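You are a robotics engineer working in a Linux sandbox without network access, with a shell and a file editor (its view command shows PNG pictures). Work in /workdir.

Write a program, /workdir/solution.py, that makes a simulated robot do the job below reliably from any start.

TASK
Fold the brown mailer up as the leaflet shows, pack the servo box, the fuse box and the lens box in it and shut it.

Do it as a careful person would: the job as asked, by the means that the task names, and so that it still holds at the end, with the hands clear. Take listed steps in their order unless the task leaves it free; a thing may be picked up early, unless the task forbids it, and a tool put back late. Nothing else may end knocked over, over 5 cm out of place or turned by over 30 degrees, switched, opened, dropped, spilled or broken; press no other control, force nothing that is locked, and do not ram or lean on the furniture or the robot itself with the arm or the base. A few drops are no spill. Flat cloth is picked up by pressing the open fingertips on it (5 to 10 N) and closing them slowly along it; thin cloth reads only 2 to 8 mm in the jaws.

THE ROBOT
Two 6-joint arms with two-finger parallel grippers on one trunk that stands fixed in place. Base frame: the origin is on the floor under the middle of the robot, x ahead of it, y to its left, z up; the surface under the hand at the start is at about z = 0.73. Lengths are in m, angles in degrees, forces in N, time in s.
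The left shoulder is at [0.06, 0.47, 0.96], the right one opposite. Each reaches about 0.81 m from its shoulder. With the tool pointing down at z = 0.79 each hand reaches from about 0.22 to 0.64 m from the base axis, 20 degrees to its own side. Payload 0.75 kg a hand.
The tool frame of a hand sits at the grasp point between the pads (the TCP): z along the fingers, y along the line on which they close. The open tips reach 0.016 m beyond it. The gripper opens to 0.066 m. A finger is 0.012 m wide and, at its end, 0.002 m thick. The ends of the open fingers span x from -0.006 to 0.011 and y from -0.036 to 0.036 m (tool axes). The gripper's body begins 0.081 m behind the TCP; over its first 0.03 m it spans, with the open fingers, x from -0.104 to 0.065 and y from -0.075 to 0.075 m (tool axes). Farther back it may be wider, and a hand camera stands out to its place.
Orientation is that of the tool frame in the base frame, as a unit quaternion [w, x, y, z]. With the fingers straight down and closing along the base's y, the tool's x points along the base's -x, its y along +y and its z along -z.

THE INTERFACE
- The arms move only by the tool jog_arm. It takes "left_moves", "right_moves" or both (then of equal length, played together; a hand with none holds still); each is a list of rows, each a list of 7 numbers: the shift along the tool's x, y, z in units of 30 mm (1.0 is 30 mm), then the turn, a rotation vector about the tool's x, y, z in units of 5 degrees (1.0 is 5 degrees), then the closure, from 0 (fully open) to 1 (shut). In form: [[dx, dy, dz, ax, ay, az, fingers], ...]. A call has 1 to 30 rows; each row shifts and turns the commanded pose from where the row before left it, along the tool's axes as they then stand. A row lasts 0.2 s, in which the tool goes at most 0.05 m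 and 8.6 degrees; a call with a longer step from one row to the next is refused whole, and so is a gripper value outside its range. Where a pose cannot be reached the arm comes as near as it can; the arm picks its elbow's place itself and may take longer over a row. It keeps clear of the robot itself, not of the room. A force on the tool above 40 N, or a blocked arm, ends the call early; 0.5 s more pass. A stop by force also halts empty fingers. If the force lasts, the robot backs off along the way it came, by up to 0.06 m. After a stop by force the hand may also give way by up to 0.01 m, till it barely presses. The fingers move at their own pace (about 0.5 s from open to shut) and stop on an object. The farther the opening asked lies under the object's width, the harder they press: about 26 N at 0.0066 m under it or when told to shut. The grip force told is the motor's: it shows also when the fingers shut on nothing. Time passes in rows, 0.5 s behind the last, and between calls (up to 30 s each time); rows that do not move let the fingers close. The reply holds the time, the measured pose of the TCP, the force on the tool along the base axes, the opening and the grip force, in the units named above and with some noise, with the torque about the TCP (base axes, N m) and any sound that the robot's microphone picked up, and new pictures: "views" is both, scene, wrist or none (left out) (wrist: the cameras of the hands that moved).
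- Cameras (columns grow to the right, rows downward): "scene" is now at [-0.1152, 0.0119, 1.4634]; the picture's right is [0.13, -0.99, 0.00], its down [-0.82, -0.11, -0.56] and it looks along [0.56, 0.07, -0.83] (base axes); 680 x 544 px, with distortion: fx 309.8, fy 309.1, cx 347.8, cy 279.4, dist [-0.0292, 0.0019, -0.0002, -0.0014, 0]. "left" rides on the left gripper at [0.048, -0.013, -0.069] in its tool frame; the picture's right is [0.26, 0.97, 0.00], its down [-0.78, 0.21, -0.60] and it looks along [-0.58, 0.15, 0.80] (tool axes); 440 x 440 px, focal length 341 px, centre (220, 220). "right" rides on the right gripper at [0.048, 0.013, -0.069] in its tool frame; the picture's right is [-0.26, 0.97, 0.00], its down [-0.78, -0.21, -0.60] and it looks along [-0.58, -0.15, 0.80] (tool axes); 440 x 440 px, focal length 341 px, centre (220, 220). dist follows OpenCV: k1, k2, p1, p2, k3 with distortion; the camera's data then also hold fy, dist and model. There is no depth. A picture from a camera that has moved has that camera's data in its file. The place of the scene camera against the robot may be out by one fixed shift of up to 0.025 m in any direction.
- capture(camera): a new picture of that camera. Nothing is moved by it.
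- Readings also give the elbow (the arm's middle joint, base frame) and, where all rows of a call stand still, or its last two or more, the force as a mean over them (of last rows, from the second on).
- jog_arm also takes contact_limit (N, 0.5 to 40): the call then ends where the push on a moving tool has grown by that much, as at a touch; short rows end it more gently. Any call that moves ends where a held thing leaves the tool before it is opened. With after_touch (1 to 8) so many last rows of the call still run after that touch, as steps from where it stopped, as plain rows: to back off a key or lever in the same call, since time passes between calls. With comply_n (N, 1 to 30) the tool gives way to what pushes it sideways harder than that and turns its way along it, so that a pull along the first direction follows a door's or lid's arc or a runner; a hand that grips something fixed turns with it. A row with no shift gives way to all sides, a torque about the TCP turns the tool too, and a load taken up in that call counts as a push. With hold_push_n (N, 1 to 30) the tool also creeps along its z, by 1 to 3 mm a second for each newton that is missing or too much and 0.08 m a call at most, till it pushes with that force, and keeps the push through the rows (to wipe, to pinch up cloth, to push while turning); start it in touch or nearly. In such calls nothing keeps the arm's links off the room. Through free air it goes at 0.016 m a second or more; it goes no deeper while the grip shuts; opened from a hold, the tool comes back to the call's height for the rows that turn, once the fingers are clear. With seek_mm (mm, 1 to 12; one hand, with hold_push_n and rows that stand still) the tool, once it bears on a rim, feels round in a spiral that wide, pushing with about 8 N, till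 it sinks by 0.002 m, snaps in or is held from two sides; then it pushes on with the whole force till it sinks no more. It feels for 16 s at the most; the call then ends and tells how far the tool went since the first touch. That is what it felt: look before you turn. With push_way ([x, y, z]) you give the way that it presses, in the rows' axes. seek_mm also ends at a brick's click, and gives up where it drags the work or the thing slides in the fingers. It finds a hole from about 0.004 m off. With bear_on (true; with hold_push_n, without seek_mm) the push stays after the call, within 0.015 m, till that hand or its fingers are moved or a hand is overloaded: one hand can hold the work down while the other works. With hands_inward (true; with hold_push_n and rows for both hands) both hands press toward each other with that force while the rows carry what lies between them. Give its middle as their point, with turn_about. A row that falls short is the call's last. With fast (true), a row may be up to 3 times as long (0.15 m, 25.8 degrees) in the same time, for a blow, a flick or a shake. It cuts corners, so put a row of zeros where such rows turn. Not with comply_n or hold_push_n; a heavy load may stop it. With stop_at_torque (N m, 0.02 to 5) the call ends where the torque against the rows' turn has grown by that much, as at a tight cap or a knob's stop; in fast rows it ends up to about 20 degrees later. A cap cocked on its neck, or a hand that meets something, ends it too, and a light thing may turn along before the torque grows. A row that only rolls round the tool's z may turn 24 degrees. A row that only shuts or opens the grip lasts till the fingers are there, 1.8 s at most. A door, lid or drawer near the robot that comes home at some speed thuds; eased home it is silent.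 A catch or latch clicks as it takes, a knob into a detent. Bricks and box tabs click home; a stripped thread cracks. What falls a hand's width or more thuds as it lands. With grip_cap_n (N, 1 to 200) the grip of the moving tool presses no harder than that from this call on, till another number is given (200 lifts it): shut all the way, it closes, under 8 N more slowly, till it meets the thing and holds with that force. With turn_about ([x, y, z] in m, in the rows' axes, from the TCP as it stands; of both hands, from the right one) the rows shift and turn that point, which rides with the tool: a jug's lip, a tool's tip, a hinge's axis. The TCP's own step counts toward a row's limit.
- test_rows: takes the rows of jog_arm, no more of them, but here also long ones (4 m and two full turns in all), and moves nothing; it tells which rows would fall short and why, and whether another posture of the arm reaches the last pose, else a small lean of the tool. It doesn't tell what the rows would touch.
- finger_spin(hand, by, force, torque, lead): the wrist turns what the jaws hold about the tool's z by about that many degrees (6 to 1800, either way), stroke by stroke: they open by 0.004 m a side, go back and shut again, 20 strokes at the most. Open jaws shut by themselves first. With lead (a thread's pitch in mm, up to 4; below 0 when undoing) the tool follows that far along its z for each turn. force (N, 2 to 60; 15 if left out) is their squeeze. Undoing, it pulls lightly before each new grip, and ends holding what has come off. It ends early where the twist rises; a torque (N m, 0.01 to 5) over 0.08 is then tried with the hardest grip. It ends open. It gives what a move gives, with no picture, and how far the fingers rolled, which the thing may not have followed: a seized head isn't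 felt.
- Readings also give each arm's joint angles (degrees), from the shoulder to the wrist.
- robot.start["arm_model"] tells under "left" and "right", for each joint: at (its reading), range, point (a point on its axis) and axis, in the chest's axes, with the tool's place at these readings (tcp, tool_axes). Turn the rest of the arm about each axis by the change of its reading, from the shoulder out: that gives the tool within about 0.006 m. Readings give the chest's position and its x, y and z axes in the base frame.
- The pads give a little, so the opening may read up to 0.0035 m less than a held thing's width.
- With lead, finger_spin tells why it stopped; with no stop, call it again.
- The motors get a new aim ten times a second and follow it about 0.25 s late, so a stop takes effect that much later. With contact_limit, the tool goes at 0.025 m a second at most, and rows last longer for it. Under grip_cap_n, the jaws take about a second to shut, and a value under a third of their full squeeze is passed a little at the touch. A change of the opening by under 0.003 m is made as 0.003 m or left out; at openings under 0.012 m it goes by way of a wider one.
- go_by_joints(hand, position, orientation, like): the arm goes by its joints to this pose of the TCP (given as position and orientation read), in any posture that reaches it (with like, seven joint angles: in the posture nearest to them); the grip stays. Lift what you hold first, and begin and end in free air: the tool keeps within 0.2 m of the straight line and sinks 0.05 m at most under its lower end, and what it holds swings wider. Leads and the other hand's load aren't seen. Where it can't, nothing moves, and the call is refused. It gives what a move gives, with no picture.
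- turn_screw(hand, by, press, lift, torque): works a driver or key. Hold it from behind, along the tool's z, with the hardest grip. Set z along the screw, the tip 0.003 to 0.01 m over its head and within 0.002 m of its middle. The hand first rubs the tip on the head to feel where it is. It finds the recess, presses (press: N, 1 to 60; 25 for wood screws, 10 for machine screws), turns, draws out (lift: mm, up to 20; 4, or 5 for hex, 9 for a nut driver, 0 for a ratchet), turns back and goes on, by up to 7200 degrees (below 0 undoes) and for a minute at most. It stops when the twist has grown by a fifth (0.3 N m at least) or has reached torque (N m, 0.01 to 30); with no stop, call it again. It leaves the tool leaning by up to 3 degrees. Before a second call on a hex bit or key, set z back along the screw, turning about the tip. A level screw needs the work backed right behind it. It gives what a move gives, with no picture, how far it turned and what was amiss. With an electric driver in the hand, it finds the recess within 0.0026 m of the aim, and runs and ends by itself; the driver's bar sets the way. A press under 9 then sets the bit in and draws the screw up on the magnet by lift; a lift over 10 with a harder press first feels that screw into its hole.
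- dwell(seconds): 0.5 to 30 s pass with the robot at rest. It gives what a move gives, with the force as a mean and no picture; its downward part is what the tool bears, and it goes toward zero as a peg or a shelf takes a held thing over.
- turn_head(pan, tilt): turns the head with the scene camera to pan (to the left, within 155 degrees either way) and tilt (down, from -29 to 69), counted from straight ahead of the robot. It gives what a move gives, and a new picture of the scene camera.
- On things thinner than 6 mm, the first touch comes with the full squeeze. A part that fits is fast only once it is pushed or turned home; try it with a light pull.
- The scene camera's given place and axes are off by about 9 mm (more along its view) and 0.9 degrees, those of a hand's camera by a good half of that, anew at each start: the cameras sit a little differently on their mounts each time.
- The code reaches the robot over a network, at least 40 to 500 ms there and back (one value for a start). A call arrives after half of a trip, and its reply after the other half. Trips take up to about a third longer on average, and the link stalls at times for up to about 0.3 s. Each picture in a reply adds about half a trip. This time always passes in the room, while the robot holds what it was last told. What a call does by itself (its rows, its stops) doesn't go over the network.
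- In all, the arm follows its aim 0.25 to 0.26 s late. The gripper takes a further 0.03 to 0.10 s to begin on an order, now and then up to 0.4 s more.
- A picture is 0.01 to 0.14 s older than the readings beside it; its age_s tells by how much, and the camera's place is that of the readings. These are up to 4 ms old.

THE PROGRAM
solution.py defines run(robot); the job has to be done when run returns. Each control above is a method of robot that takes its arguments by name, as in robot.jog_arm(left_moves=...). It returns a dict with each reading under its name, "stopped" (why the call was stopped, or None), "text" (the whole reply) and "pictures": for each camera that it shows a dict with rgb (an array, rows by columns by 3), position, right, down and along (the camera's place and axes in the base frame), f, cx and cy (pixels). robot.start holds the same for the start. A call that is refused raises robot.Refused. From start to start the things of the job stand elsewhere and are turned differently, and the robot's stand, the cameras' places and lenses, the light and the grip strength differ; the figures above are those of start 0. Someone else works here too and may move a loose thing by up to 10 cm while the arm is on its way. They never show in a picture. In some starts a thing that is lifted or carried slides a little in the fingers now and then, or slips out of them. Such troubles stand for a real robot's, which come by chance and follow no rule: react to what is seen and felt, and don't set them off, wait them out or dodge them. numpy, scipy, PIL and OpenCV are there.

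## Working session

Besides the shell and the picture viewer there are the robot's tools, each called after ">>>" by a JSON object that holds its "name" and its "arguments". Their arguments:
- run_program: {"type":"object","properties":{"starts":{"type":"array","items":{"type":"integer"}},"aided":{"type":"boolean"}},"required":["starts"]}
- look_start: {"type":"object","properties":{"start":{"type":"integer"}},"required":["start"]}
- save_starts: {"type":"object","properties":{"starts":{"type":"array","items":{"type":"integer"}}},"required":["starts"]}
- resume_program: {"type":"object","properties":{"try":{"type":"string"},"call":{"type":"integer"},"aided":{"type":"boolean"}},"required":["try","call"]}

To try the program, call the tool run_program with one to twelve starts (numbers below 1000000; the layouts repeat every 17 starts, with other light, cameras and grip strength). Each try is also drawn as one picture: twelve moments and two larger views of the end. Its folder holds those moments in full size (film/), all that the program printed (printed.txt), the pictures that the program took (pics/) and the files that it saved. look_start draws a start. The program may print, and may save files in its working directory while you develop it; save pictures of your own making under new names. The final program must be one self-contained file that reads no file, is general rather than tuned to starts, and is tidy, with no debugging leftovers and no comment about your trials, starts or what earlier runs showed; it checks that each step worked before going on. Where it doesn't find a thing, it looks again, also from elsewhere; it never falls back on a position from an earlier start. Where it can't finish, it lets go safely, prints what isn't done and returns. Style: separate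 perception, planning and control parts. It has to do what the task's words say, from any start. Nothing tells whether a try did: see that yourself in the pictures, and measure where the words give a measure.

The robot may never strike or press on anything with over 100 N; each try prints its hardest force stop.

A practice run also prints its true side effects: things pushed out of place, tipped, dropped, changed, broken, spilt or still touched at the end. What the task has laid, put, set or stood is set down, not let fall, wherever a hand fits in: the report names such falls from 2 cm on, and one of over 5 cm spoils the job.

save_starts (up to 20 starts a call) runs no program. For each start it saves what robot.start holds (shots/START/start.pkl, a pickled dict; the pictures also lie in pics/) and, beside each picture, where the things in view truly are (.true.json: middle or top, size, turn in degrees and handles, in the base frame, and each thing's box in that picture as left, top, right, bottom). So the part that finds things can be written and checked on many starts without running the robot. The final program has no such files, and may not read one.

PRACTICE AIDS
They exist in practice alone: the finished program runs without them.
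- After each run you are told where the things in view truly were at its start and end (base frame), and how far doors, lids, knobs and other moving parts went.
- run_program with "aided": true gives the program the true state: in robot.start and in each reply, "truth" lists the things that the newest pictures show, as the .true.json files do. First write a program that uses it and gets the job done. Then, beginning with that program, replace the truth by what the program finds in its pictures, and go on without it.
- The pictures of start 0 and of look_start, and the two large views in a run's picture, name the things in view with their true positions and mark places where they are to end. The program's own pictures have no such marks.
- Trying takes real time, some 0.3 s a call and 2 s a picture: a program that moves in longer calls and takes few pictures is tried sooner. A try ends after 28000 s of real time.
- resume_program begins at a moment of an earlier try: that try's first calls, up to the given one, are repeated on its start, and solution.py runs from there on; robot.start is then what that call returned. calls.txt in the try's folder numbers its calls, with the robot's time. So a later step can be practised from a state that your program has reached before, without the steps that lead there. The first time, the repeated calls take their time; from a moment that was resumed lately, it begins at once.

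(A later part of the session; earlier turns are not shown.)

```bash
cd /workdir; cat src/c_belief.py
```

```text
# ----------------------------------------------------------------------------
# Perception
# ----------------------------------------------------------------------------

def white_balanced(image):
    """The image with the colour cast of its light, nearly grey parts taken out."""
    pixels = image[::4, ::4].reshape(-1, 3) + 1
    warmth = np.log(pixels[:, 0] / pixels[:, 2])
    grey = pixels[(pixels[:, 1] > 80) & (pixels.max(1) < 245) & (warmth > -0.35) & (warmth < 0.16)]
    return image / np.median(grey / grey[:, 1:2], 0) if len(grey) > 200 else image


class View:
    """A picture with the readings that belong to it."""

    def __init__(self, name, reply):
        picture = reply["pictures"][name]
        self.name, self.rgb = name, np.ascontiguousarray(picture["rgb"])
        self.focal = vec(picture["f"], picture.get("fy", picture["f"]))
        self.centre = vec(picture["cx"], picture["cy"])
        self.dist = picture.get("dist", np.zeros(5))
        self.position = vec(*picture["position"])
        self.axes = Rotation.from_matrix(np.array([picture[k] for k in ("right", "down", "along")]).T).as_matrix()
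        self.joints = {hand: read_joints(reply, hand) for hand in SIDE}
        self.opening = {hand: reply[hand + "_gripper_width"] for hand in SIDE}
        if name in SIDE:
            position, axes = read_pose(reply, name)
            self.position, self.axes = axes.T @ (self.position - position), axes.T @ self.axes
        self.smooth = white_balanced(cv2.GaussianBlur(self.rgb.astype(np.float32), (0, 0), 0.8))

    def imagined(self, joints, opening):
        """The geometry of a view that this hand's camera would have with the arms at other joint angles."""
        view = copy.copy(self)
        view.joints, view.opening = joints, opening
        return view


class Camera:
    """A view's camera at an estimated pose."""

    def __init__(self, view, position, axes):
        self.view, self.position, self.axes = view, position, axes

    def depth(self, points):
        return (points - self.position) @ self.axes[:, 2]

    def project(self, points):
        local = (points - self.position) @ self.axes
        p = local[..., :2] / np.maximum(local[..., 2:], 0.005)
        k1, k2, p1, p2 = self.view.dist[:4]
        if k1:
            p = np.clip(p, -2, 2)
            x, y, r2 = p[..., 0], p[..., 1], (p * p).sum(-1)
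            p = p * (1 + k1 * r2 + k2 * r2 * r2)[..., None] + np.stack(
                [2 * p1 * x * y + p2 * (r2 + 2 * x * x), p1 * (r2 + 2 * y * y) + 2 * p2 * x * y], -1)
        return p * self.view.focal + self.view.centre

    def gradient(self, points, normals):
        """How many pixels along `normals` the points' pictures move for each metre that they move."""
        here = self.project(points)
        return np.stack([((self.project(points + 1e-5 * d) - here) * normals).sum(-1) / 1e-5 for d in (X, Y, Z)], -1)


POSE = slice(0, 3)
FOLD = {name: 3 + k for k, name in enumerate(HINGES)}
ZEROS = {"left": slice(19, 25), "right": slice(25, 31)}
MOUNT = {"left": slice(31, 37), "right": slice(37, 43), "scene": slice(43, 49)}
FOOT = {"left": slice(49, 52), "right": slice(52, 55)}
CALIBRATION, JITTER = slice(19, 55), slice(55, 61)


class Belief:
    """Gaussian estimate of the mailer's pose and folds and of the errors in joint zeros, cameras and arm feet.

    The last six entries hold the pose error of the one picture that is being fitted.
    """

    def __init__(self):
        self.x = np.zeros(JITTER.stop)
        spread = np.full(JITTER.stop, 1e-4)
        spread[POSE] = 0.3, 0.3, 1.0
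        for hand in SIDE:
            spread[ZEROS[hand]] = np.radians([1.2, 0.7, 0.7, 3.5, 2.0, 3.0])
            spread[FOOT[hand]] = 5 * MM, 5 * MM, 2 * MM
            spread[MOUNT[hand]] = [4 * MM] * 3 + [0.007] * 3
        spread[MOUNT["scene"]] = [15 * MM] * 3 + [0.012] * 3
        self.cov = np.diag(spread ** 2)
        self.jitter = np.repeat([0.5 * MM, 0.002], 3)

    def copy(self):
        return copy.deepcopy(self)

    def reset(self, index, value, spread):
        self.x[index] = value
        self.cov[index, :] = 0
        self.cov[:, index] = 0
        self.loosen(index, spread)

    def loosen(self, index, spread):
        extra = np.zeros(len(self.x))
        extra[index] = np.square(spread)
        self.cov += np.diag(extra)

    def spread(self, index):
        return np.sqrt(np.diag(self.cov)[index])

    def expect(self, name, degrees, spread):
        self.reset(FOLD[name], np.radians(degrees), np.radians(spread))

    def knows(self, name):
        return self.spread(FOLD[name]) < np.radians(3.5)

    def doubt(self, name, spread):
        self.loosen(FOLD[name], np.radians(spread))

    def unsettle(self, slip, creep):
        """Allows for the mailer having slipped (m) and for its raised folds having crept (degrees)."""
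        self.loosen(POSE, (slip, slip, slip / 0.12))
        for name in HINGES:
            if any(self.fold(hinge) > 4 for hinge in lineage(name)):
                self.doubt(name, creep)

    def adopt(self, other):
        self.x, self.cov = other.x.copy(), other.cov.copy()

    def end_calibration(self):
        """Holds the robot's errors fixed from now on; what is left of them is put down to the single pictures."""
        self.reset(CALIBRATION, self.x[CALIBRATION], 1e-5)
        self.jitter = 1.6 * self.jitter

    @property
    def origin(self):
        return vec(self.x[0], self.x[1], TABLE)

    @property
    def axes(self):
        return turn(Z, self.x[2])

    def fold(self, name):
        return np.degrees(self.x[FOLD[name]])

    def frames(self, folds=None):
        angles = {name: self.x[k] for name, k in FOLD.items()}
        angles.update({name: np.radians(angle) for name, angle in (folds or {}).items()})
        return panel_frames(self.origin, self.axes, angles)

    def point(self, u, v, z, panel="floor", folds=None):
        """Where a point of a panel is, given in flat coordinates (mm); `folds` overrides angles."""
        rotation, shift = self.frames(folds)[panel]
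        return rotation @ vec(u, v, z) * MM + shift

    def arm(self, hand, joints):
        tool, axes, pivots, directions = chain(hand, joints + self.x[ZEROS[hand]])
        return tool + self.x[FOOT[hand]], axes, pivots + self.x[FOOT[hand]], directions

    def camera(self, view):
        mount, jitter = self.x[MOUNT[view.name]], self.x[JITTER]
        position, axes = view.position + mount[:3], from_rotvec(mount[3:]) @ view.axes
        if view.name in SIDE:
            tool, tool_axes = self.arm(view.name, view.joints[view.name])[:2]
            position, axes = tool + tool_axes @ position, tool_axes @ axes
        return Camera(view, position + jitter[:3], from_rotvec(jitter[3:]) @ axes)

    def jacobian(self, view, panels, points, gradients):
        """Change of measurements with the state, given their gradients in the places of panel points."""
        rows = np.zeros((len(points), len(self.x)))

        def swing(pivot, axis):
            return (np.cross(axis, points - pivot) * gradients).sum(1)

        rows[:, :2], rows[:, 2] = gradients[:, :2], swing(self.origin, Z)
        frames = self.frames()
        for name, column in FOLD.items():
            moved = np.isin(panels, [p for p in PANELS if name in lineage(p)])
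            rotation, shift = frames[name]
            rows[:, column] = moved * swing(rotation @ PANELS[name].hinge + shift, rotation @ PANELS[name].axis)
        eye, carrier = self.camera(view).position, np.eye(3)
        if view.name in SIDE:
            _, carrier, pivots, directions = self.arm(view.name, view.joints[view.name])
            rows[:, ZEROS[view.name]] = -np.stack([swing(*joint) for joint in zip(pivots, directions)], 1)
            rows[:, FOOT[view.name]] = -gradients
        for columns, axes in ((MOUNT[view.name], carrier), (JITTER, np.eye(3))):
            rows[:, columns] = -np.hstack([gradients @ axes, np.cross(points - eye, gradients) @ axes])
        return rows


def card_mask(view):
    """The pixels that have the colour of brown card."""
    red, green, blue = np.moveaxis(np.log(view.smooth + 4), 2, 0)
    warmth = red - blue
    return (warmth > 0.22) & (warmth < 0.95) & (red - green > 0.15 * warmth) & (red - green < 0.62 * warmth)


def robot_mask(belief, view, spread=20):
    """The pixels that the robot may cover, with all that is black within `spread` pixels of its arms."""
    camera, mask = belief.camera(view), np.zeros(view.rgb.shape[:2], np.uint8)

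    def cover(solid):
        between = np.vstack([(solid[:, None] * t + solid * (1 - t)).reshape(-1, 3) for t in (0.2, 0.5, 1)])
        between = between[camera.depth(between) > 0.015]
        if len(between):
            cv2.fillConvexPoly(mask, cv2.convexHull(camera.project(between).astype(np.int32)), 1)

    for hand in SIDE:
        tool, axes, pivots, _ = belief.arm(hand, view.joints[hand])
        for part in both_fingers(FINGER, view.opening[hand]) + ([] if hand == view.name else HAND_BODY):
            cover(tool + part @ axes.T)
        if hand != view.name:
            cover(np.vstack([pivots[k] + box_corners([-30] * 3, [30] * 3) for k in (2, 3)]))
    if spread:
        dark = (view.smooth.max(2) < 75) & ~card_mask(view) & (grown(mask, spread) > 0)
        mask |= cv2.morphologyEx(dark.astype(np.uint8), cv2.MORPH_OPEN, np.ones((7, 7), np.uint8))
    for y in np.arange(-0.6, 0.6, 0.1):
        cover(np.array([(x, y + dy, PLATE_TOP) for x in (0, PLATE_FRONT) for dy in (0, 0.1)]))
    return grown(mask, 4)


def grown(mask, pixels):
    return cv2.dilate(mask, np.ones((2 * pixels + 1,) * 2, np.uint8))


class TableMap:
    """A grid over the table, seen from above; rows run along x and columns along y."""

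    def __init__(self, cell, corner=(0.05, -0.5), size=(0.75, 1.2)):
        self.cell = cell
        rows, columns = np.mgrid[0:int(size[0] / cell), 0:int(size[1] / cell)]
        self.places = vec(*corner) + cell * np.stack([rows, columns], -1)
        self.xs, self.ys = self.places[:, 0, 0], self.places[0, :, 1]

    def sample(self, camera, image, height):
        points = np.dstack([self.places, np.full(self.places.shape[:2], TABLE + height)])
        pixels = np.where(camera.depth(points)[..., None] > 0.03, camera.project(points), -9)
        return cv2.remap(image.astype(np.float32), pixels.astype(np.float32), None, cv2.INTER_LINEAR)


def match_mailer(belief, view, yaws):
    """Where on the table the mailer's shape, folded as believed, best covers the card in a view: x, y and yaw."""
    grid, half, camera = TableMap(4 * MM), 90, belief.camera(view)
    evidence = np.where(robot_mask(belief, view) | (view.smooth.max(2) < 45), 0, np.where(card_mask(view), 1, -1))
    evidence = np.pad(grid.sample(camera, evidence, 0), half)
    trial, best = belief.copy(), (-np.inf,)
    for trial.x[2] in yaws:
        shape = np.zeros((2 * half + 1,) * 2, np.uint8)
        for name, (rotation, shift) in trial.frames().items():
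            rays = PANELS[name].outline @ rotation.T + shift - camera.position
            cast = camera.position + rays * (TABLE - camera.position[2]) / np.minimum(rays[:, 2:], -0.01)
            cv2.fillPoly(shape, [np.round((cast - trial.origin)[:, 1::-1] / grid.cell + half).astype(np.int32)], 1)
        scores = cv2.matchTemplate(evidence, 2 * shape.astype(np.float32) - grown(shape, 6), cv2.TM_CCORR)
        cell = np.unravel_index(np.argmax(scores), scores.shape)
        best = max(best, (scores[cell], *grid.places[cell], trial.x[2]))
    return vec(*best[1:])


Edges = namedtuple("Edges", "panels points pixels normals outline")


def visible_edges(belief, view):
    """The edge pieces that a view should show. On the mailer's outline, the normals point away from the card."""
    camera, frames = belief.camera(view), belief.frames()
    points = np.array([flat @ frames[name][0].T + frames[name][1] for name, flat in zip(EDGE_PANELS, EDGE_POINTS)])
    pixels, depth = camera.project(points), camera.depth(points[:, 2])
    tangents = pixels[:, -1] - pixels[:, 0]
    keep = ((depth > 0.04) & (np.linalg.norm(tangents, axis=1) > 2.5)
            & np.all((pixels[:, 2] > -30) & (pixels[:, 2] < vec(*view.rgb.shape[1::-1]) + 30), 1))
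    panels, points, pixels, depth, tangents = (a[keep] for a in (EDGE_PANELS, points, pixels, depth, tangents))
    middle, pixel_size = points[:, 2], depth[:, None] / view.focal[0]
    across = unit(np.cross(points[:, -1] - points[:, 0], middle - camera.position))
    probes = [middle + side * reach * across for reach in (0.3 * MM, 3 * pixel_size) for side in (-1, 1)]
    ranges, faces = cast_rays(frames, camera.position, np.vstack(probes))
    ranges, faces = ranges.reshape(4, -1), faces.reshape(4, -1, 3)
    empty = np.isinf(ranges)
    unhidden = np.abs(np.minimum(*ranges[:2]) - 1) * depth < 2.5 * MM
    outline = (empty[0] != empty[1]) & np.all(empty[:2] == empty[2:], 0)
    crease = ~empty.any(0) & (np.linalg.norm(faces[0] - faces[1], axis=1) > 0.5) & (pixel_size[:, 0] < 1.1 * MM)
    away = camera.project(middle + np.where(empty[0], -1, 1)[:, None] * MM * across) - pixels[:, 2]
    normals = unit(tangents[:, ::-1] * (-1, 1))
    normals *= np.sign((away * normals).sum(1))[:, None]
    keep = unhidden & (outline | crease)
    return Edges(*(a[keep] for a in (panels, points, pixels, normals, outline)))


def find_steps(view, mask, edges, reach, count=4):
    """For each edge piece, the offsets of the clearest steps along its normal and their odds of being that edge."""
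    offsets = np.arange(-reach - 2.0, reach + 2.1, 0.5)
    line = edges.pixels[:, :, None] + offsets[:, None] * edges.normals[:, None, None]
    where = [line[..., 1], line[..., 0]]
    hidden = map_coordinates(mask, where, order=0, cval=1).any(1)
    red, blue = (map_coordinates(view.smooth[..., k], where, order=1).mean(1) for k in (0, 2))
    signal = np.where(hidden, np.nan, np.where(edges.outline[:, None], red - blue, red))
    fall = np.nan_to_num(signal[:, :-6] - signal[:, 6:])
    fall = np.where(edges.outline[:, None], fall, np.abs(fall))
    before, at, after = fall[:, :-2], fall[:, 1:-1], fall[:, 2:]
    contrast = at / (np.maximum(red[:, 1:-7], red[:, 7:-1]) + 20)
    odds = np.where(edges.outline[:, None], 600 * (contrast - 0.09), 300 * (contrast - 0.05))
    odds = np.clip(odds, 0, np.where(edges.outline, 100, 25)[:, None])
    odds *= (at > before) & (at >= after) & (before > 0) & (after > 0)
    fine = offsets[4:-4] + 0.25 * (before - after) / np.minimum(before - 2 * at + after, -1e-6)
    best = np.argsort(-odds / (1 + (offsets[4:-4] / reach) ** 2), 1)[:, :count]
    return np.take_along_axis(fine, best, 1), np.take_along_axis(odds, best, 1)


def best_pairing(mean, cov, rows, steps, odds, noise, width=24):
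    """Pairs edge pieces with steps by a beam search over Kalman updates: the best mean, covariance and score."""
    means, covs, scores = mean[None], cov[None], np.zeros(1)
    for k in np.argsort(np.einsum("ij,jk,ik->i", rows, cov, rows) / (odds.max(1) + 1e-9)):
        gains = covs @ rows[k]
        variances = (gains @ rows[k] + noise[k] ** 2)[:, None]
        errors = steps[k] - (means @ rows[k])[:, None]
        rewards = np.log(odds[k] + 1e-9) - 0.5 * (np.log(2 * np.pi * variances) + errors ** 2 / variances)
        skip = np.where(rewards.max(1) > 1, -2.0, 0.0)
        options = scores[:, None] + np.column_stack([rewards, skip])
        parents, picks = np.unravel_index(np.argsort(-options, None)[:width], options.shape)
        alive = options[parents, picks] > options.max() - 25
        parents, picks = parents[alive], picks[alive]
        weighted = gains[parents] / variances[parents] * (picks < len(odds[k]))[:, None]
        means = means[parents] + weighted * errors[parents, np.minimum(picks, len(odds[k]) - 1), None]
        covs = covs[parents] - weighted[:, :, None] * gains[parents, None]
        scores = options[parents, picks]
    return means[0], covs[0], scores[0]


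def edge_model(belief, view, edges):
    """How the edges' places (in pixels along their normals) change with the state, and how true the model is."""
    gradients = belief.camera(view).gradient(edges.points[:, 2], edges.normals)
    error = np.where(edges.outline, 0.3, 0.6) * MM * np.linalg.norm(gradients, axis=1)
    return belief.jacobian(view, edges.panels, edges.points[:, 2], gradients), error


def uncovered(mask, edges):
    return ~map_coordinates(mask, edges.pixels.T[::-1], order=0, cval=1).any(0)


Fit = namedtuple("Fit", "belief score merit found missed")


def fit_edges(prior, view, mask, begin):
    """Fits the mailer's edges in a view, setting out from the state `begin`.

    Also gives a score for the edges found, a merit that counts those not found against it, the share of the outline
    that was found, and the panels whose outline was not.
    """
    fit = prior.copy()
    fit.x = begin.copy()
    for slack, limit in ((1.5, 60), (1.0, 40), (0.6, 8), (0.5, 4)):
        edges = visible_edges(fit, view)
        if len(edges.panels) < 4:
            return Fit(prior, 0, 0, 0, set())
        rows, error = edge_model(fit, view, edges)
        reach = np.clip(3 * np.sqrt(np.einsum("ij,jk,ik->i", rows, prior.cov, rows).max()), 4, limit)
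        steps, odds = find_steps(view, mask, edges, np.ceil(reach))
        noise = np.hypot(slack, error)
        change, fit.cov, score = best_pairing(prior.x - fit.x, prior.cov, rows, steps, odds, noise)
        fit.x = fit.x + change
    found = np.any((np.abs(steps - (rows @ change)[:, None]) < 2.5 * noise[:, None]) & (odds > 0), 1)
    merit = score - np.where(edges.outline, 1.5, 0.4) @ (uncovered(mask, edges) & ~found)
    expected = edges.outline & uncovered(mask, edges)
    found, panels = found[expected], edges.panels[expected]
    missed = {name for name in PANELS if (panels == name).sum() >= 4 and found[panels == name].mean() < 0.35}
    return Fit(fit, score, merit, found.mean() if len(found) else 1, missed)


def fit_mailer(belief, view):
    """The best fit of the mailer in a view; folds that are little known are tried from several angles."""
    prior, mask = belief.copy(), robot_mask(belief, view)
    prior.reset(JITTER, 0, prior.jitter)
    best = fit_edges(prior, view, mask, prior.x)
    for index in FOLD.values():
        base, count = best.belief.x, int(np.degrees(prior.spread(index)) / 7.4)
        for angle in prior.x[index] + np.radians(15) * np.arange(-count, count + 1):
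            if count and abs(angle - base[index]) > np.radians(7) and np.radians(-8) < angle < np.radians(135):
                begin = base.copy()
                begin[index] = angle
                best = max(best, fit_edges(prior, view, mask, begin), key=lambda fit: fit.merit)
    best.belief.reset(JITTER, 0, 1e-4)
    return best


def search_mailer(belief, view):
    """The best fit of the mailer in a view when it may lie anywhere on the table."""
    moved = belief.copy()
    moved.reset(POSE, match_mailer(belief, view, np.radians(np.arange(-180, 180, 4))), (0.02, 0.02, 0.1))
    moved.cov[POSE, POSE] += np.diag(np.square([*2 * belief.spread(MOUNT[view.name])[:2], 0]))
    return fit_mailer(moved, view)


def trusted(fit):
    return fit.score > 10 and fit.found >= (0.5 if fit.score > 25 else 0.75)


Outcome = namedtuple("Outcome", "score belief seen missed")


def fit_in_turn(belief, views, score):
    """Fits several views one after another; `seen` names the cameras whose views fitted."""
    seen, missed = set(), set()
    for view in views:
        fit = fit_mailer(belief, view)
        missed |= fit.missed
        if trusted(fit):
            belief, score, seen = fit.belief, score + max(fit.merit, 0), seen | {view.name}
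    return Outcome(score, belief, seen, missed)


def updated(belief, views, former):
    """The best outcome of fitting some views of one moment; the first is the scene camera's.

    The views are tried from the belief as it is, as it would be after a knock, and with the `former` angles of folds
    that were just worked on. Where that leaves something unexplained, they are also tried with the mailer anywhere
    on the table and with the missed panels folded otherwise.
    """
    def best_with(prior, odds):
        outcomes.extend(fit_in_turn(prior, order, odds) for order in [views, views[::-1]][:len(views)])
        return max(outcomes, key=lambda outcome: outcome.score)

    outcomes, knocked = [], belief.copy()
    knocked.unsettle(8 * MM, 5)
    best_with(belief, 0)
    best = best_with(knocked, -8)
    if former:
        unchanged = knocked.copy()
        for name, angle in former.items():
            unchanged.expect(name, angle, 7)
        best = best_with(unchanged, -12)
    if "scene" not in best.seen:
        fit = search_mailer(knocked, views[0])
        if trusted(fit):
            knocked.reset(POSE, fit.belief.x[POSE], (8 * MM, 8 * MM, 0.07))
            best = best_with(knocked, -12)
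    if best.missed:
        knocked.x = best.belief.x.copy()
        for name in {hinge for panel in best.missed for hinge in lineage(panel)}:
            knocked.doubt(name, 30 if name in best.missed and (name in former or not belief.knows(name)) else 7)
        best = best_with(knocked, -14)
    return best


FINGER_EDGES = MM * np.array([np.linspace(a, b, 9)[2:-2] for a, b in (  # the outline of a fingertip as its camera sees it
    ((11.2, 11.25, 0), (9.07, 1.5, 15.5)), ((9.07, 0, 15.5), (-1, 0, 15.5)), ((-1, 0, 15.5), (-6.88, 1.73, 0)))])


def fit_fingers(belief, view):
    """The belief with a hand camera's mount fitted to where the black fingertips appear in its view."""
    fit, mount, offsets = belief.copy(), MOUNT[view.name], np.arange(-24, 24.1, 0.5)
    for noise in (4, 2.5, 2.5):
        tool, axes = fit.arm(view.name, view.joints[view.name])[:2]
        points, camera = tool + np.vstack(both_fingers(FINGER_EDGES, view.opening[view.name])) @ axes.T, fit.camera(view)
        pixels = camera.project(points)
        normals = unit((pixels[:, -1] - pixels[:, 0])[:, ::-1] * (-1, 1))
        inside = np.repeat(pixels[0::3, 0] + pixels[2::3, -1], 3, 0) / 2
        normals *= np.sign(((pixels[:, 2] - inside) * normals).sum(1))[:, None]
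        line = pixels[:, :, None] + offsets[:, None] * normals[:, None, None]
        light = map_coordinates(view.smooth[..., 1], [line[..., 1], line[..., 0]], order=1).mean(1)
        rise = (light[:, 6:] - light[:, :-6]) * (light[:, :-6] < 70)
        peak = np.maximum(rise - 0.6 * rise.max(1, keepdims=True), 1e-9)
        gradients, rows = camera.gradient(points[:, 2], normals), np.zeros((6, len(fit.x)))
        rows[:, mount] = -np.hstack([gradients @ axes, np.cross(points[:, 2] - camera.position, gradients) @ axes])
        steps, odds = (peak @ offsets[3:-3] / peak.sum(1))[:, None], 300 * (rise.max(1, keepdims=True) > 25)
        change, fit.cov, _ = best_pairing(belief.x - fit.x, belief.cov, rows, steps, odds, np.full(6, noise))
        fit.x = fit.x + change
    return fit


def spreads_after(belief, view):
    """The spreads that the belief would have after a view."""
    edges, cov = visible_edges(belief, view), belief.cov.copy()
    cov[JITTER, JITTER] = np.diag(belief.jitter ** 2)
    rows, error = edge_model(belief, view, edges)
    noise = np.hypot(0.5, error) * np.where(edges.outline, 1.5, 3)
    rows = (rows / noise[:, None])[uncovered(robot_mask(belief, view, 0), edges)]
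    return np.sqrt(np.diag(cov - cov @ rows.T @ np.linalg.solve(rows @ cov @ rows.T + np.eye(len(rows)), rows @ cov)))
```

```bash
cd /workdir; cat src/m_skills.py
```

```text
FREE_GRIP = {"grip_cap_n": 200}
TOWING_PUSH = 11


class Skills:
    """Looking, travelling and holding: what all steps of the job are made of."""

    def __init__(self, robot):
        self.rig = Rig(robot)
        self.belief = self.rig.belief
        self.bay, self.boxes, self.last_views = None, {}, {}
        self.failed_grasps = {name: [] for name in BOX_SIZE}
        self.former = {}  # the angles that folds had before the latest work on them

    def view(self, camera):
        self.last_views[camera] = self.rig.view(camera)
        return self.last_views[camera]

    def look(self, *hands, slip=0.7 * MM, earlier=()):
        """Updates the belief from the scene camera and some hands' cameras; the mailer may have moved by `slip`."""
        self.belief.unsettle(slip, 0.7)
        outcome = updated(self.belief, [*map(self.view, ("scene", *hands)), *earlier], self.former)
        self.belief.adopt(outcome.belief)
        return outcome

    def visit_vantage(self, hand, hinges, prior, earlier):
        """Takes a hand's camera, if it can, to where it sees some hinges best, from another side than `earlier`."""
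        joints = {h: read_joints(self.rig.reply, h) for h in SIDE}
        view = self.last_views[hand].imagined(joints, {h: self.rig.opening(h) for h in SIDE})
        doubtful = self.belief.copy()
        doubtful.cov = prior.cov
        for pose in best_vantages(doubtful, self.obstacles(hand), view, hinges, earlier)[:6]:
            with contextlib.suppress(NoWay):
                self.travel(hand, pose, hold=2)
                return True
        return False

    def measure(self, hand, hinges, least=2):
        """Looks at some hinges till their angles are known; where there is room, from at least so many sides."""
        prior, views = self.belief.copy(), []
        while len(views) < 4 and self.visit_vantage(hand, hinges, prior, views):
            self.belief.adopt(prior)
            missed = self.look(hand, slip=3 * MM, earlier=views).missed
            views.append(self.last_views[hand])
            if all(self.belief.knows(name) and len(views) >= least + (name in missed) for name in hinges):
                break
        if not all(map(self.belief.knows, hinges)):
            raise Failure(f"the {hinges[0]} part is not to be seen")
        self.former = {}

    def obstacles(self, hand, belief=None, without=None, load=(), other_at_home=False):
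        other = OTHER[hand]
        pose = home(other) if other_at_home else self.rig.pose(other)
        clouds = [box_cloud(box) for box in self.boxes.values() if box.name != without]
        clouds.append(arm_cloud(other, upright_joints(other, pose.position, pose.axes), pose.grip))
        return Obstacles(hand, (belief or self.belief).frames(), self.bay, np.vstack(clouds), load)

    def both_obstacles(self, **options):
        """The obstacles for each hand while the other is at home."""
        return {hand: self.obstacles(hand, other_at_home=True, **options) for hand in SIDE}

    def travel(self, hand, goal, **options):
        if self.rig.pressing(hand):
            self.retire(hand)
        route = plan_route(self.obstacles(hand), self.rig.goal(hand), goal, waypoints(self.belief, hand))
        self.rig.go(hand, *route, **options)

    def approach(self, hand, plan, back=0.06):
        """Travels to just before the pose that plan() gives, looks again from there, and moves in."""
        for _ in range(3):
            pose = off_table(plan())
            self.travel(hand, above(pose, back), hold=2, **FREE_GRIP)
            self.look(hand)
            if np.linalg.norm(off_table(plan()).position - pose.position) < 0.012:
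                pose = off_table(plan())
                self.rig.go(hand, above(pose, back), pose)
                return
        raise Failure("the mailer does not stay in its place")

    def retire(self, hand, back=0.06):
        """Lifts a hand off what it bears on or holds."""
        self.rig.exert(hand, 0)
        if self.rig.grips(hand):
            self.rig.grip(hand, grip_for(self.rig.opening(hand) / MM + 20), **FREE_GRIP)
        pose = self.rig.goal(hand)
        self.rig.go(hand, shifted(pose, 8 * MM * Z), above(pose, back))

    def go_home(self, hand):
        if np.linalg.norm(self.rig.goal(hand).position - home(hand).position) > 0.03:
            self.travel(hand, home(hand), **FREE_GRIP)

    def let_go(self):
        """Frees both hands from wherever a step has left them, and takes them home."""
        for hand in (self.rig.last_moved, OTHER[self.rig.last_moved]):
            self.rig.exert(hand, 0)
            with contextlib.suppress(Failure):
                if self.rig.tip(hand)[2] < TABLE + 0.2:
                    self.rig.grip(hand, grip_for(self.rig.opening(hand) / MM + 10), **FREE_GRIP)
                    self.rig.shift(hand, 0.012 * Z, hold=1)
                    self.rig.back_out(hand, 0.06, step=0.012)
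            with contextlib.suppress(Failure):
                self.travel(hand, home(hand), **FREE_GRIP)
            self.rig.jump(hand, home(hand))

    def ensure(self, aim, done, act, tries=3):
        """Acts till an aim is seen to be reached; after a mishap the hands let go and all is looked at anew."""
        for _ in range(tries):
            if done():
                return
            try:
                act()
            except Failure as failure:
                print(f"While trying to {aim}: {failure}.")
                self.let_go()
                self.look(slip=0.01)
        if not done():
            raise Failure(f"could not {aim}")

    @contextlib.contextmanager
    def folding(self, outcomes):
        """Work on hinges: afterwards they are expected at the given (angle, spread), or after a mishap anywhere."""
        before = {name: self.belief.fold(name) for name in outcomes}
        self.former = {name: angle for name, angle in before.items() if abs(outcomes[name][0] - angle) > 12}
        try:
            yield
        except Failure:
            for name, (angle, spread) in outcomes.items():
                self.belief.expect(name, (angle + before[name]) / 2, max(spread, abs(angle - before[name]) / 3))
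            raise
        for name, (angle, spread) in outcomes.items():
            self.belief.expect(name, angle, spread)

    def bear_on(self, hand, plan, force, finger=0, back=0.06):
        """Sets fingertips on the place that plan() gives and keeps pressing there."""
        if not self.rig.pressing(hand):
            self.approach(hand, lambda: shifted(plan(), 8 * MM * Z), back)
            self.rig.land(hand, plan())
            self.rig.press(hand, force, finger)

    def anchor(self, hand):
        """Holds the blank down with both fingers, rocking the hand till they bear alike."""
        rig = self.rig
        if not rig.pressing(hand):
            self.bear_on(hand, lambda: anchor_pose(self.belief, hand), 20)
            self.belief.doubt(hand + " inner", 4)
            for _ in range(4):
                pose = rig.goal(hand)
                axis = unit(np.cross(pose.axes[:, 1], Z))
                torque = rig.torque(hand) @ axis
                if abs(torque) < 0.22:
                    break
                rig.go(hand, swung(pose, pose.position + pose.axes @ TIP, axis, np.clip(0.8 * torque, -0.6, 0.6)), hold=2)

    def tow(self, place):
        """Slides the mailer toward a place under a fingertip of each hand."""
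        rig = self.rig
        holds, place = tow_plan(self.belief, self.both_obstacles, place)
        for hand in SIDE:
            self.go_home(hand)
        for hand, hold in holds.items():
            self.bear_on(hand, lambda: towing_pose(self.belief, hand, hold), TOWING_PUSH)
        start, offsets = self.belief.x[POSE].copy(), {hand: np.zeros(3) for hand in SIDE}
        held = {hand: rig.goal(hand)._replace(position=rig.pose(hand).position) for hand in SIDE}
        self.belief.x[POSE] = place
        self.belief.loosen(POSE, (5 * MM, 5 * MM, 0.04))
        for leg in np.split(np.linspace(start, place, 11)[1:], (4, 7, 9)):
            paths = {hand: [towed(held[hand], start, step) for step in leg] for hand in SIDE}
            for hand, path in paths.items():
                rig.exert(hand, TOWING_PUSH * (0.33 * unit(path[-1].position - rig.pose(hand).position) - Z))
            rig.move({hand: [shifted(pose, offsets[hand]) for pose in paths[hand]] for hand in SIDE}, step=0.008)
            for hand, path in paths.items():
                offsets[hand] += 0.8 * (path[-1].position - rig.pose(hand).position) * (1, 1, 0)
        for hand in SIDE:
            rig.exert(hand, -TOWING_PUSH * Z)
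        rig.move({hand: [shifted(rig.goal(hand), rig.lag(hand))] for hand in SIDE})
        for hand in SIDE:
            self.retire(hand)
        self.look(*SIDE)

    def bend(self, hand, hinge, top, pose, panel, force, seconds):
        """Pushes a hinge over to an angle, holds it there till the crease has set, and eases off."""
        rig = self.rig

        def normal(angle):
            return inner_normal(self.belief, panel, {hinge: angle})

        def short_of(angle):
            return shifted(pose(angle), -0.012 * normal(angle))

        self.approach(hand, lambda: short_of(self.belief.fold(hinge)))
        angles = np.linspace(self.belief.fold(hinge), top, 2 + int((top - self.belief.fold(hinge)) / 6))
        try:
            for part in np.array_split(angles, 2):
                rig.exert(hand, force * normal(part[-1]))
                rig.go(hand, *map(pose, part), step=0.012, step_angle=3)
            rig.wait(seconds)
        finally:
            reached = min(angles, key=lambda angle: np.linalg.norm(pose(angle).position - rig.goal(hand).position))
            end = max(angles[0], 0.55 * reached - 15)
            rig.exert(hand, 0)
            rig.go(hand, *map(pose, np.linspace(reached, end, 6)), short_of(end), step=0.015)
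        self.retire(hand)


class Boxes(Skills):
    """Finding and moving the small boxes."""

    def standing_height(self, place):
        frames, point = self.belief.frames(), vec(*place[:2], TABLE + CARD)[None]
        return CARD if min(panel_gap(frames, name, point) for name in PANELS) < 2 * MM else 0.0

    def sight_box(self, hand, name, near):
        """Updates a box's place from a hand's camera; tells whether the box is near that place."""
        box = fit_box(self.belief, self.view(hand), name, near, self.standing_height(near))
        if box and box.place[1] < self.bay.left + 0.08:
            self.boxes[name] = box
            return True
        return False

    def inspect(self, name, near):
        """Looks closely at a place where a box may be."""
        target = vec(*near[:2], TABLE + BOX_HEIGHT)
        hands = sorted(SIDE, key=lambda hand: np.linalg.norm(target - SHOULDER[hand]))
        for hand, spin in itertools.product(hands[:1 + (abs(near[1]) < 0.1)], (0, 150)):
            pose = vantage_near(self.obstacles(hand), target, 0.2, 0, -20 * (spin > 0) + 20 * (spin == 0), spin, 0.025)
            if pose is not None:
                with contextlib.suppress(NoWay):
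                    self.travel(hand, pose, hold=2)
                    if self.sight_box(hand, name, target):
                        return True
        return False

    def search_views(self):
        """Views of the bay: the scene camera's with the arms out of its way, then the hands' from above."""
        for hand in SIDE:
            self.go_home(hand)
        yield self.view("scene")
        middle = (self.bay.left + self.bay.right) / 2
        for hand, x, y in itertools.product(SIDE, (0.27, 0.46), (0.22, 0.05)):
            pose = vantage_near(self.obstacles(hand), vec(x, middle + SIDE[hand] * y, TABLE), 0.32, 0, 10, 90)
            if pose is not None:
                self.go_home(OTHER[hand])
                self.travel(hand, pose, hold=2)
                yield self.view(hand)

    def find_box(self, name):
        last, tried = self.boxes.pop(name, None), []
        centre = last.place[:2] if last else vec(0.38, (self.bay.left + self.bay.right) / 2)
        for view in self.search_views():
            spots = spot_boxes(self.belief, view, name, self.bay)
            for spot in sorted(spots, key=lambda spot: np.linalg.norm(spot - centre) + (spot[1] > self.bay.left)):
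                taken = [box.place[:2] for box in self.boxes.values()]
                if all(np.linalg.norm(spot - other) > 0.015 for other in tried + taken):
                    if self.inspect(name, spot):
                        return
                    tried.append(spot)
        raise Failure(f"the {name} box is not to be seen")

    def box(self, name):
        if name not in self.boxes:
            self.find_box(name)
        return self.boxes[name]

    def check_boxes(self, names):
        """Finds those of some boxes again that the scene camera does not show where they were."""
        view = self.view("scene")
        for name in names:
            box = self.boxes.get(name)
            spots = spot_boxes(self.belief, view, name, self.bay)
            if box is None or not (any(np.linalg.norm(spot - box.place[:2]) < 0.015 for spot in spots)
                                   or self.inspect(name, box.place)):
                self.find_box(name)

    def grasps(self, name):
        """The grasps for a box; for one at the bay's border they may reach over it."""
        box = self.box(name)
        grasps = rated_grasps(box, self.both_obstacles(without=name))
        if not grasps:
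            self.bay.clearings.append(box.place)
            grasps = rated_grasps(box, self.both_obstacles(without=name))
        return {grasp: room / (1 + self.failed_grasps[name].count(grasp)) for grasp, room in grasps.items()}

    def holds(self, hand, width):
        return width - 4.5 * MM < self.rig.opening(hand) < width + 2 * MM

    def pick(self, name, grasp):
        """Grips a box, if it is still where the grasp was planned; tells whether it does."""
        rig, hand, planned = self.rig, grasp.hand, self.boxes[name]
        self.go_home(OTHER[hand])
        self.travel(hand, hover_pose(planned, grasp), hold=2, **FREE_GRIP)
        if not self.sight_box(hand, name, planned.place):
            self.find_box(name)
            return False
        turned = wrap(self.boxes[name].yaw - planned.yaw, 180)
        box = self.boxes[name] = self.boxes[name]._replace(yaw=planned.yaw + turned)
        if abs(turned) > 8 or np.linalg.norm(box.place - planned.place) > 8 * MM:
            return False
        pose = grasp_pose(box, grasp)
        rig.go(hand, shifted(pose, 0.025 * Z), hold=1)
        rig.land(hand, pose, step=0.006, hold=1)
        if rig.lag(hand)[2] < 4 * MM:
            rig.grip(hand, 1.0, hold=4, grip_cap_n=15)
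            if self.holds(hand, grasp_width(box, grasp)):
                return True
            rig.grip(hand, pose.grip, **FREE_GRIP)
        rig.go(hand, shifted(pose, 0.025 * Z), hover_pose(box, grasp))
        return False

    def transfer(self, name, grasp, target, inside=False):
        """Carries a box, low over the table, to a target and sees where it has come to stand."""
        self.failed_grasps[name].append(tuple(grasp))
        if not self.pick(name, grasp):
            return
        rig, hand, box = self.rig, grasp.hand, self.boxes[name]
        held = grasp_pose(box, grasp)
        obstacles = self.obstacles(hand, without=name, load=(box_cloud(box) - held.position) @ held.axes)
        over, down = (pose._replace(grip=1.0) for pose in (way_in(target, grasp, inside), grasp_pose(target, grasp)))
        stops = [shifted(held, 0.025 * Z)._replace(grip=1.0), over]
        beside = shifted(down, self.belief.point(-20, SIDE[hand] * 160, 28) - target.place)
        if inside and obstacles.room_at(beside) > CLEARANCE:
            stops.insert(1, beside)
        try:
            route = [pose for a, b in zip(stops, stops[1:])
                     for pose in plan_route(obstacles, a, b, waypoints(self.belief, hand))]
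            rig.arms[hand].carrying = True
            rig.go(hand, stops[0], step=0.012)
            rig.go(hand, *route, hold=2)
            if not self.holds(hand, grasp_width(box, grasp)):
                raise Failure(f"the {name} box has slipped out")
            down = shifted(down, -rig.lag(hand) * (1, 1, 0))
            rig.go(hand, shifted(down, 6 * MM * Z), step=0.015)
            rig.go(hand, down, step=0.003, hold=1)
        except Failure:
            del self.boxes[name]
            if rig.arms[hand].carrying and self.holds(hand, grasp_width(box, grasp)):
                rig.go(hand, *plan_route(obstacles, rig.goal(hand), stops[0], waypoints(self.belief, hand)), hold=1)
                rig.land(hand, held._replace(grip=1.0), hold=1)
            raise
        finally:
            rig.arms[hand].carrying = False
        self.boxes[name], self.failed_grasps[name] = target, []
        rig.grip(hand, grasp_pose(target, grasp, 5).grip, **FREE_GRIP)
        rig.go(hand, way_in(target, grasp, inside), *([] if inside else [hover_pose(target, grasp)]), step=0.02, hold=2)
        if not (self.sight_box(hand, name, target.place) or self.inspect(name, target.place)):
            self.find_box(name)

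    def park(self, names, zones, later=None):
        """Moves one of some boxes out of some zones, if it may be to where it is no hindrance later and easy to pack."""
        packing = supposed(self.belief, work_places(self.bay)[1], OPEN_BOX) if later else self.belief
        for name in names:
            plan = parking_plan(self.box(name), self.grasps(name), self.bay, self.both_obstacles(without=name), zones, later,
                                slot(packing, name), self.both_obstacles(belief=packing, without=name))
            if plan:
                return self.transfer(name, *plan)
        raise NoWay(f"no free place for the {' or '.join(names)} box")

    def make_room(self, needed, later):
        """Clears the outlines `needed` of boxes, and as far as there is room also those needed `later`."""
        def standing_in(zones):
            return [name for name in BOX_SIZE if zones.gap(self.box(name)) < 2 * MM]

        needed, later = Zones(needed), Zones(later)
        self.check_boxes(BOX_SIZE)
        self.ensure("move the boxes out of the way", lambda: not standing_in(needed),
                    lambda: self.park(standing_in(needed), needed, later), tries=8)
```

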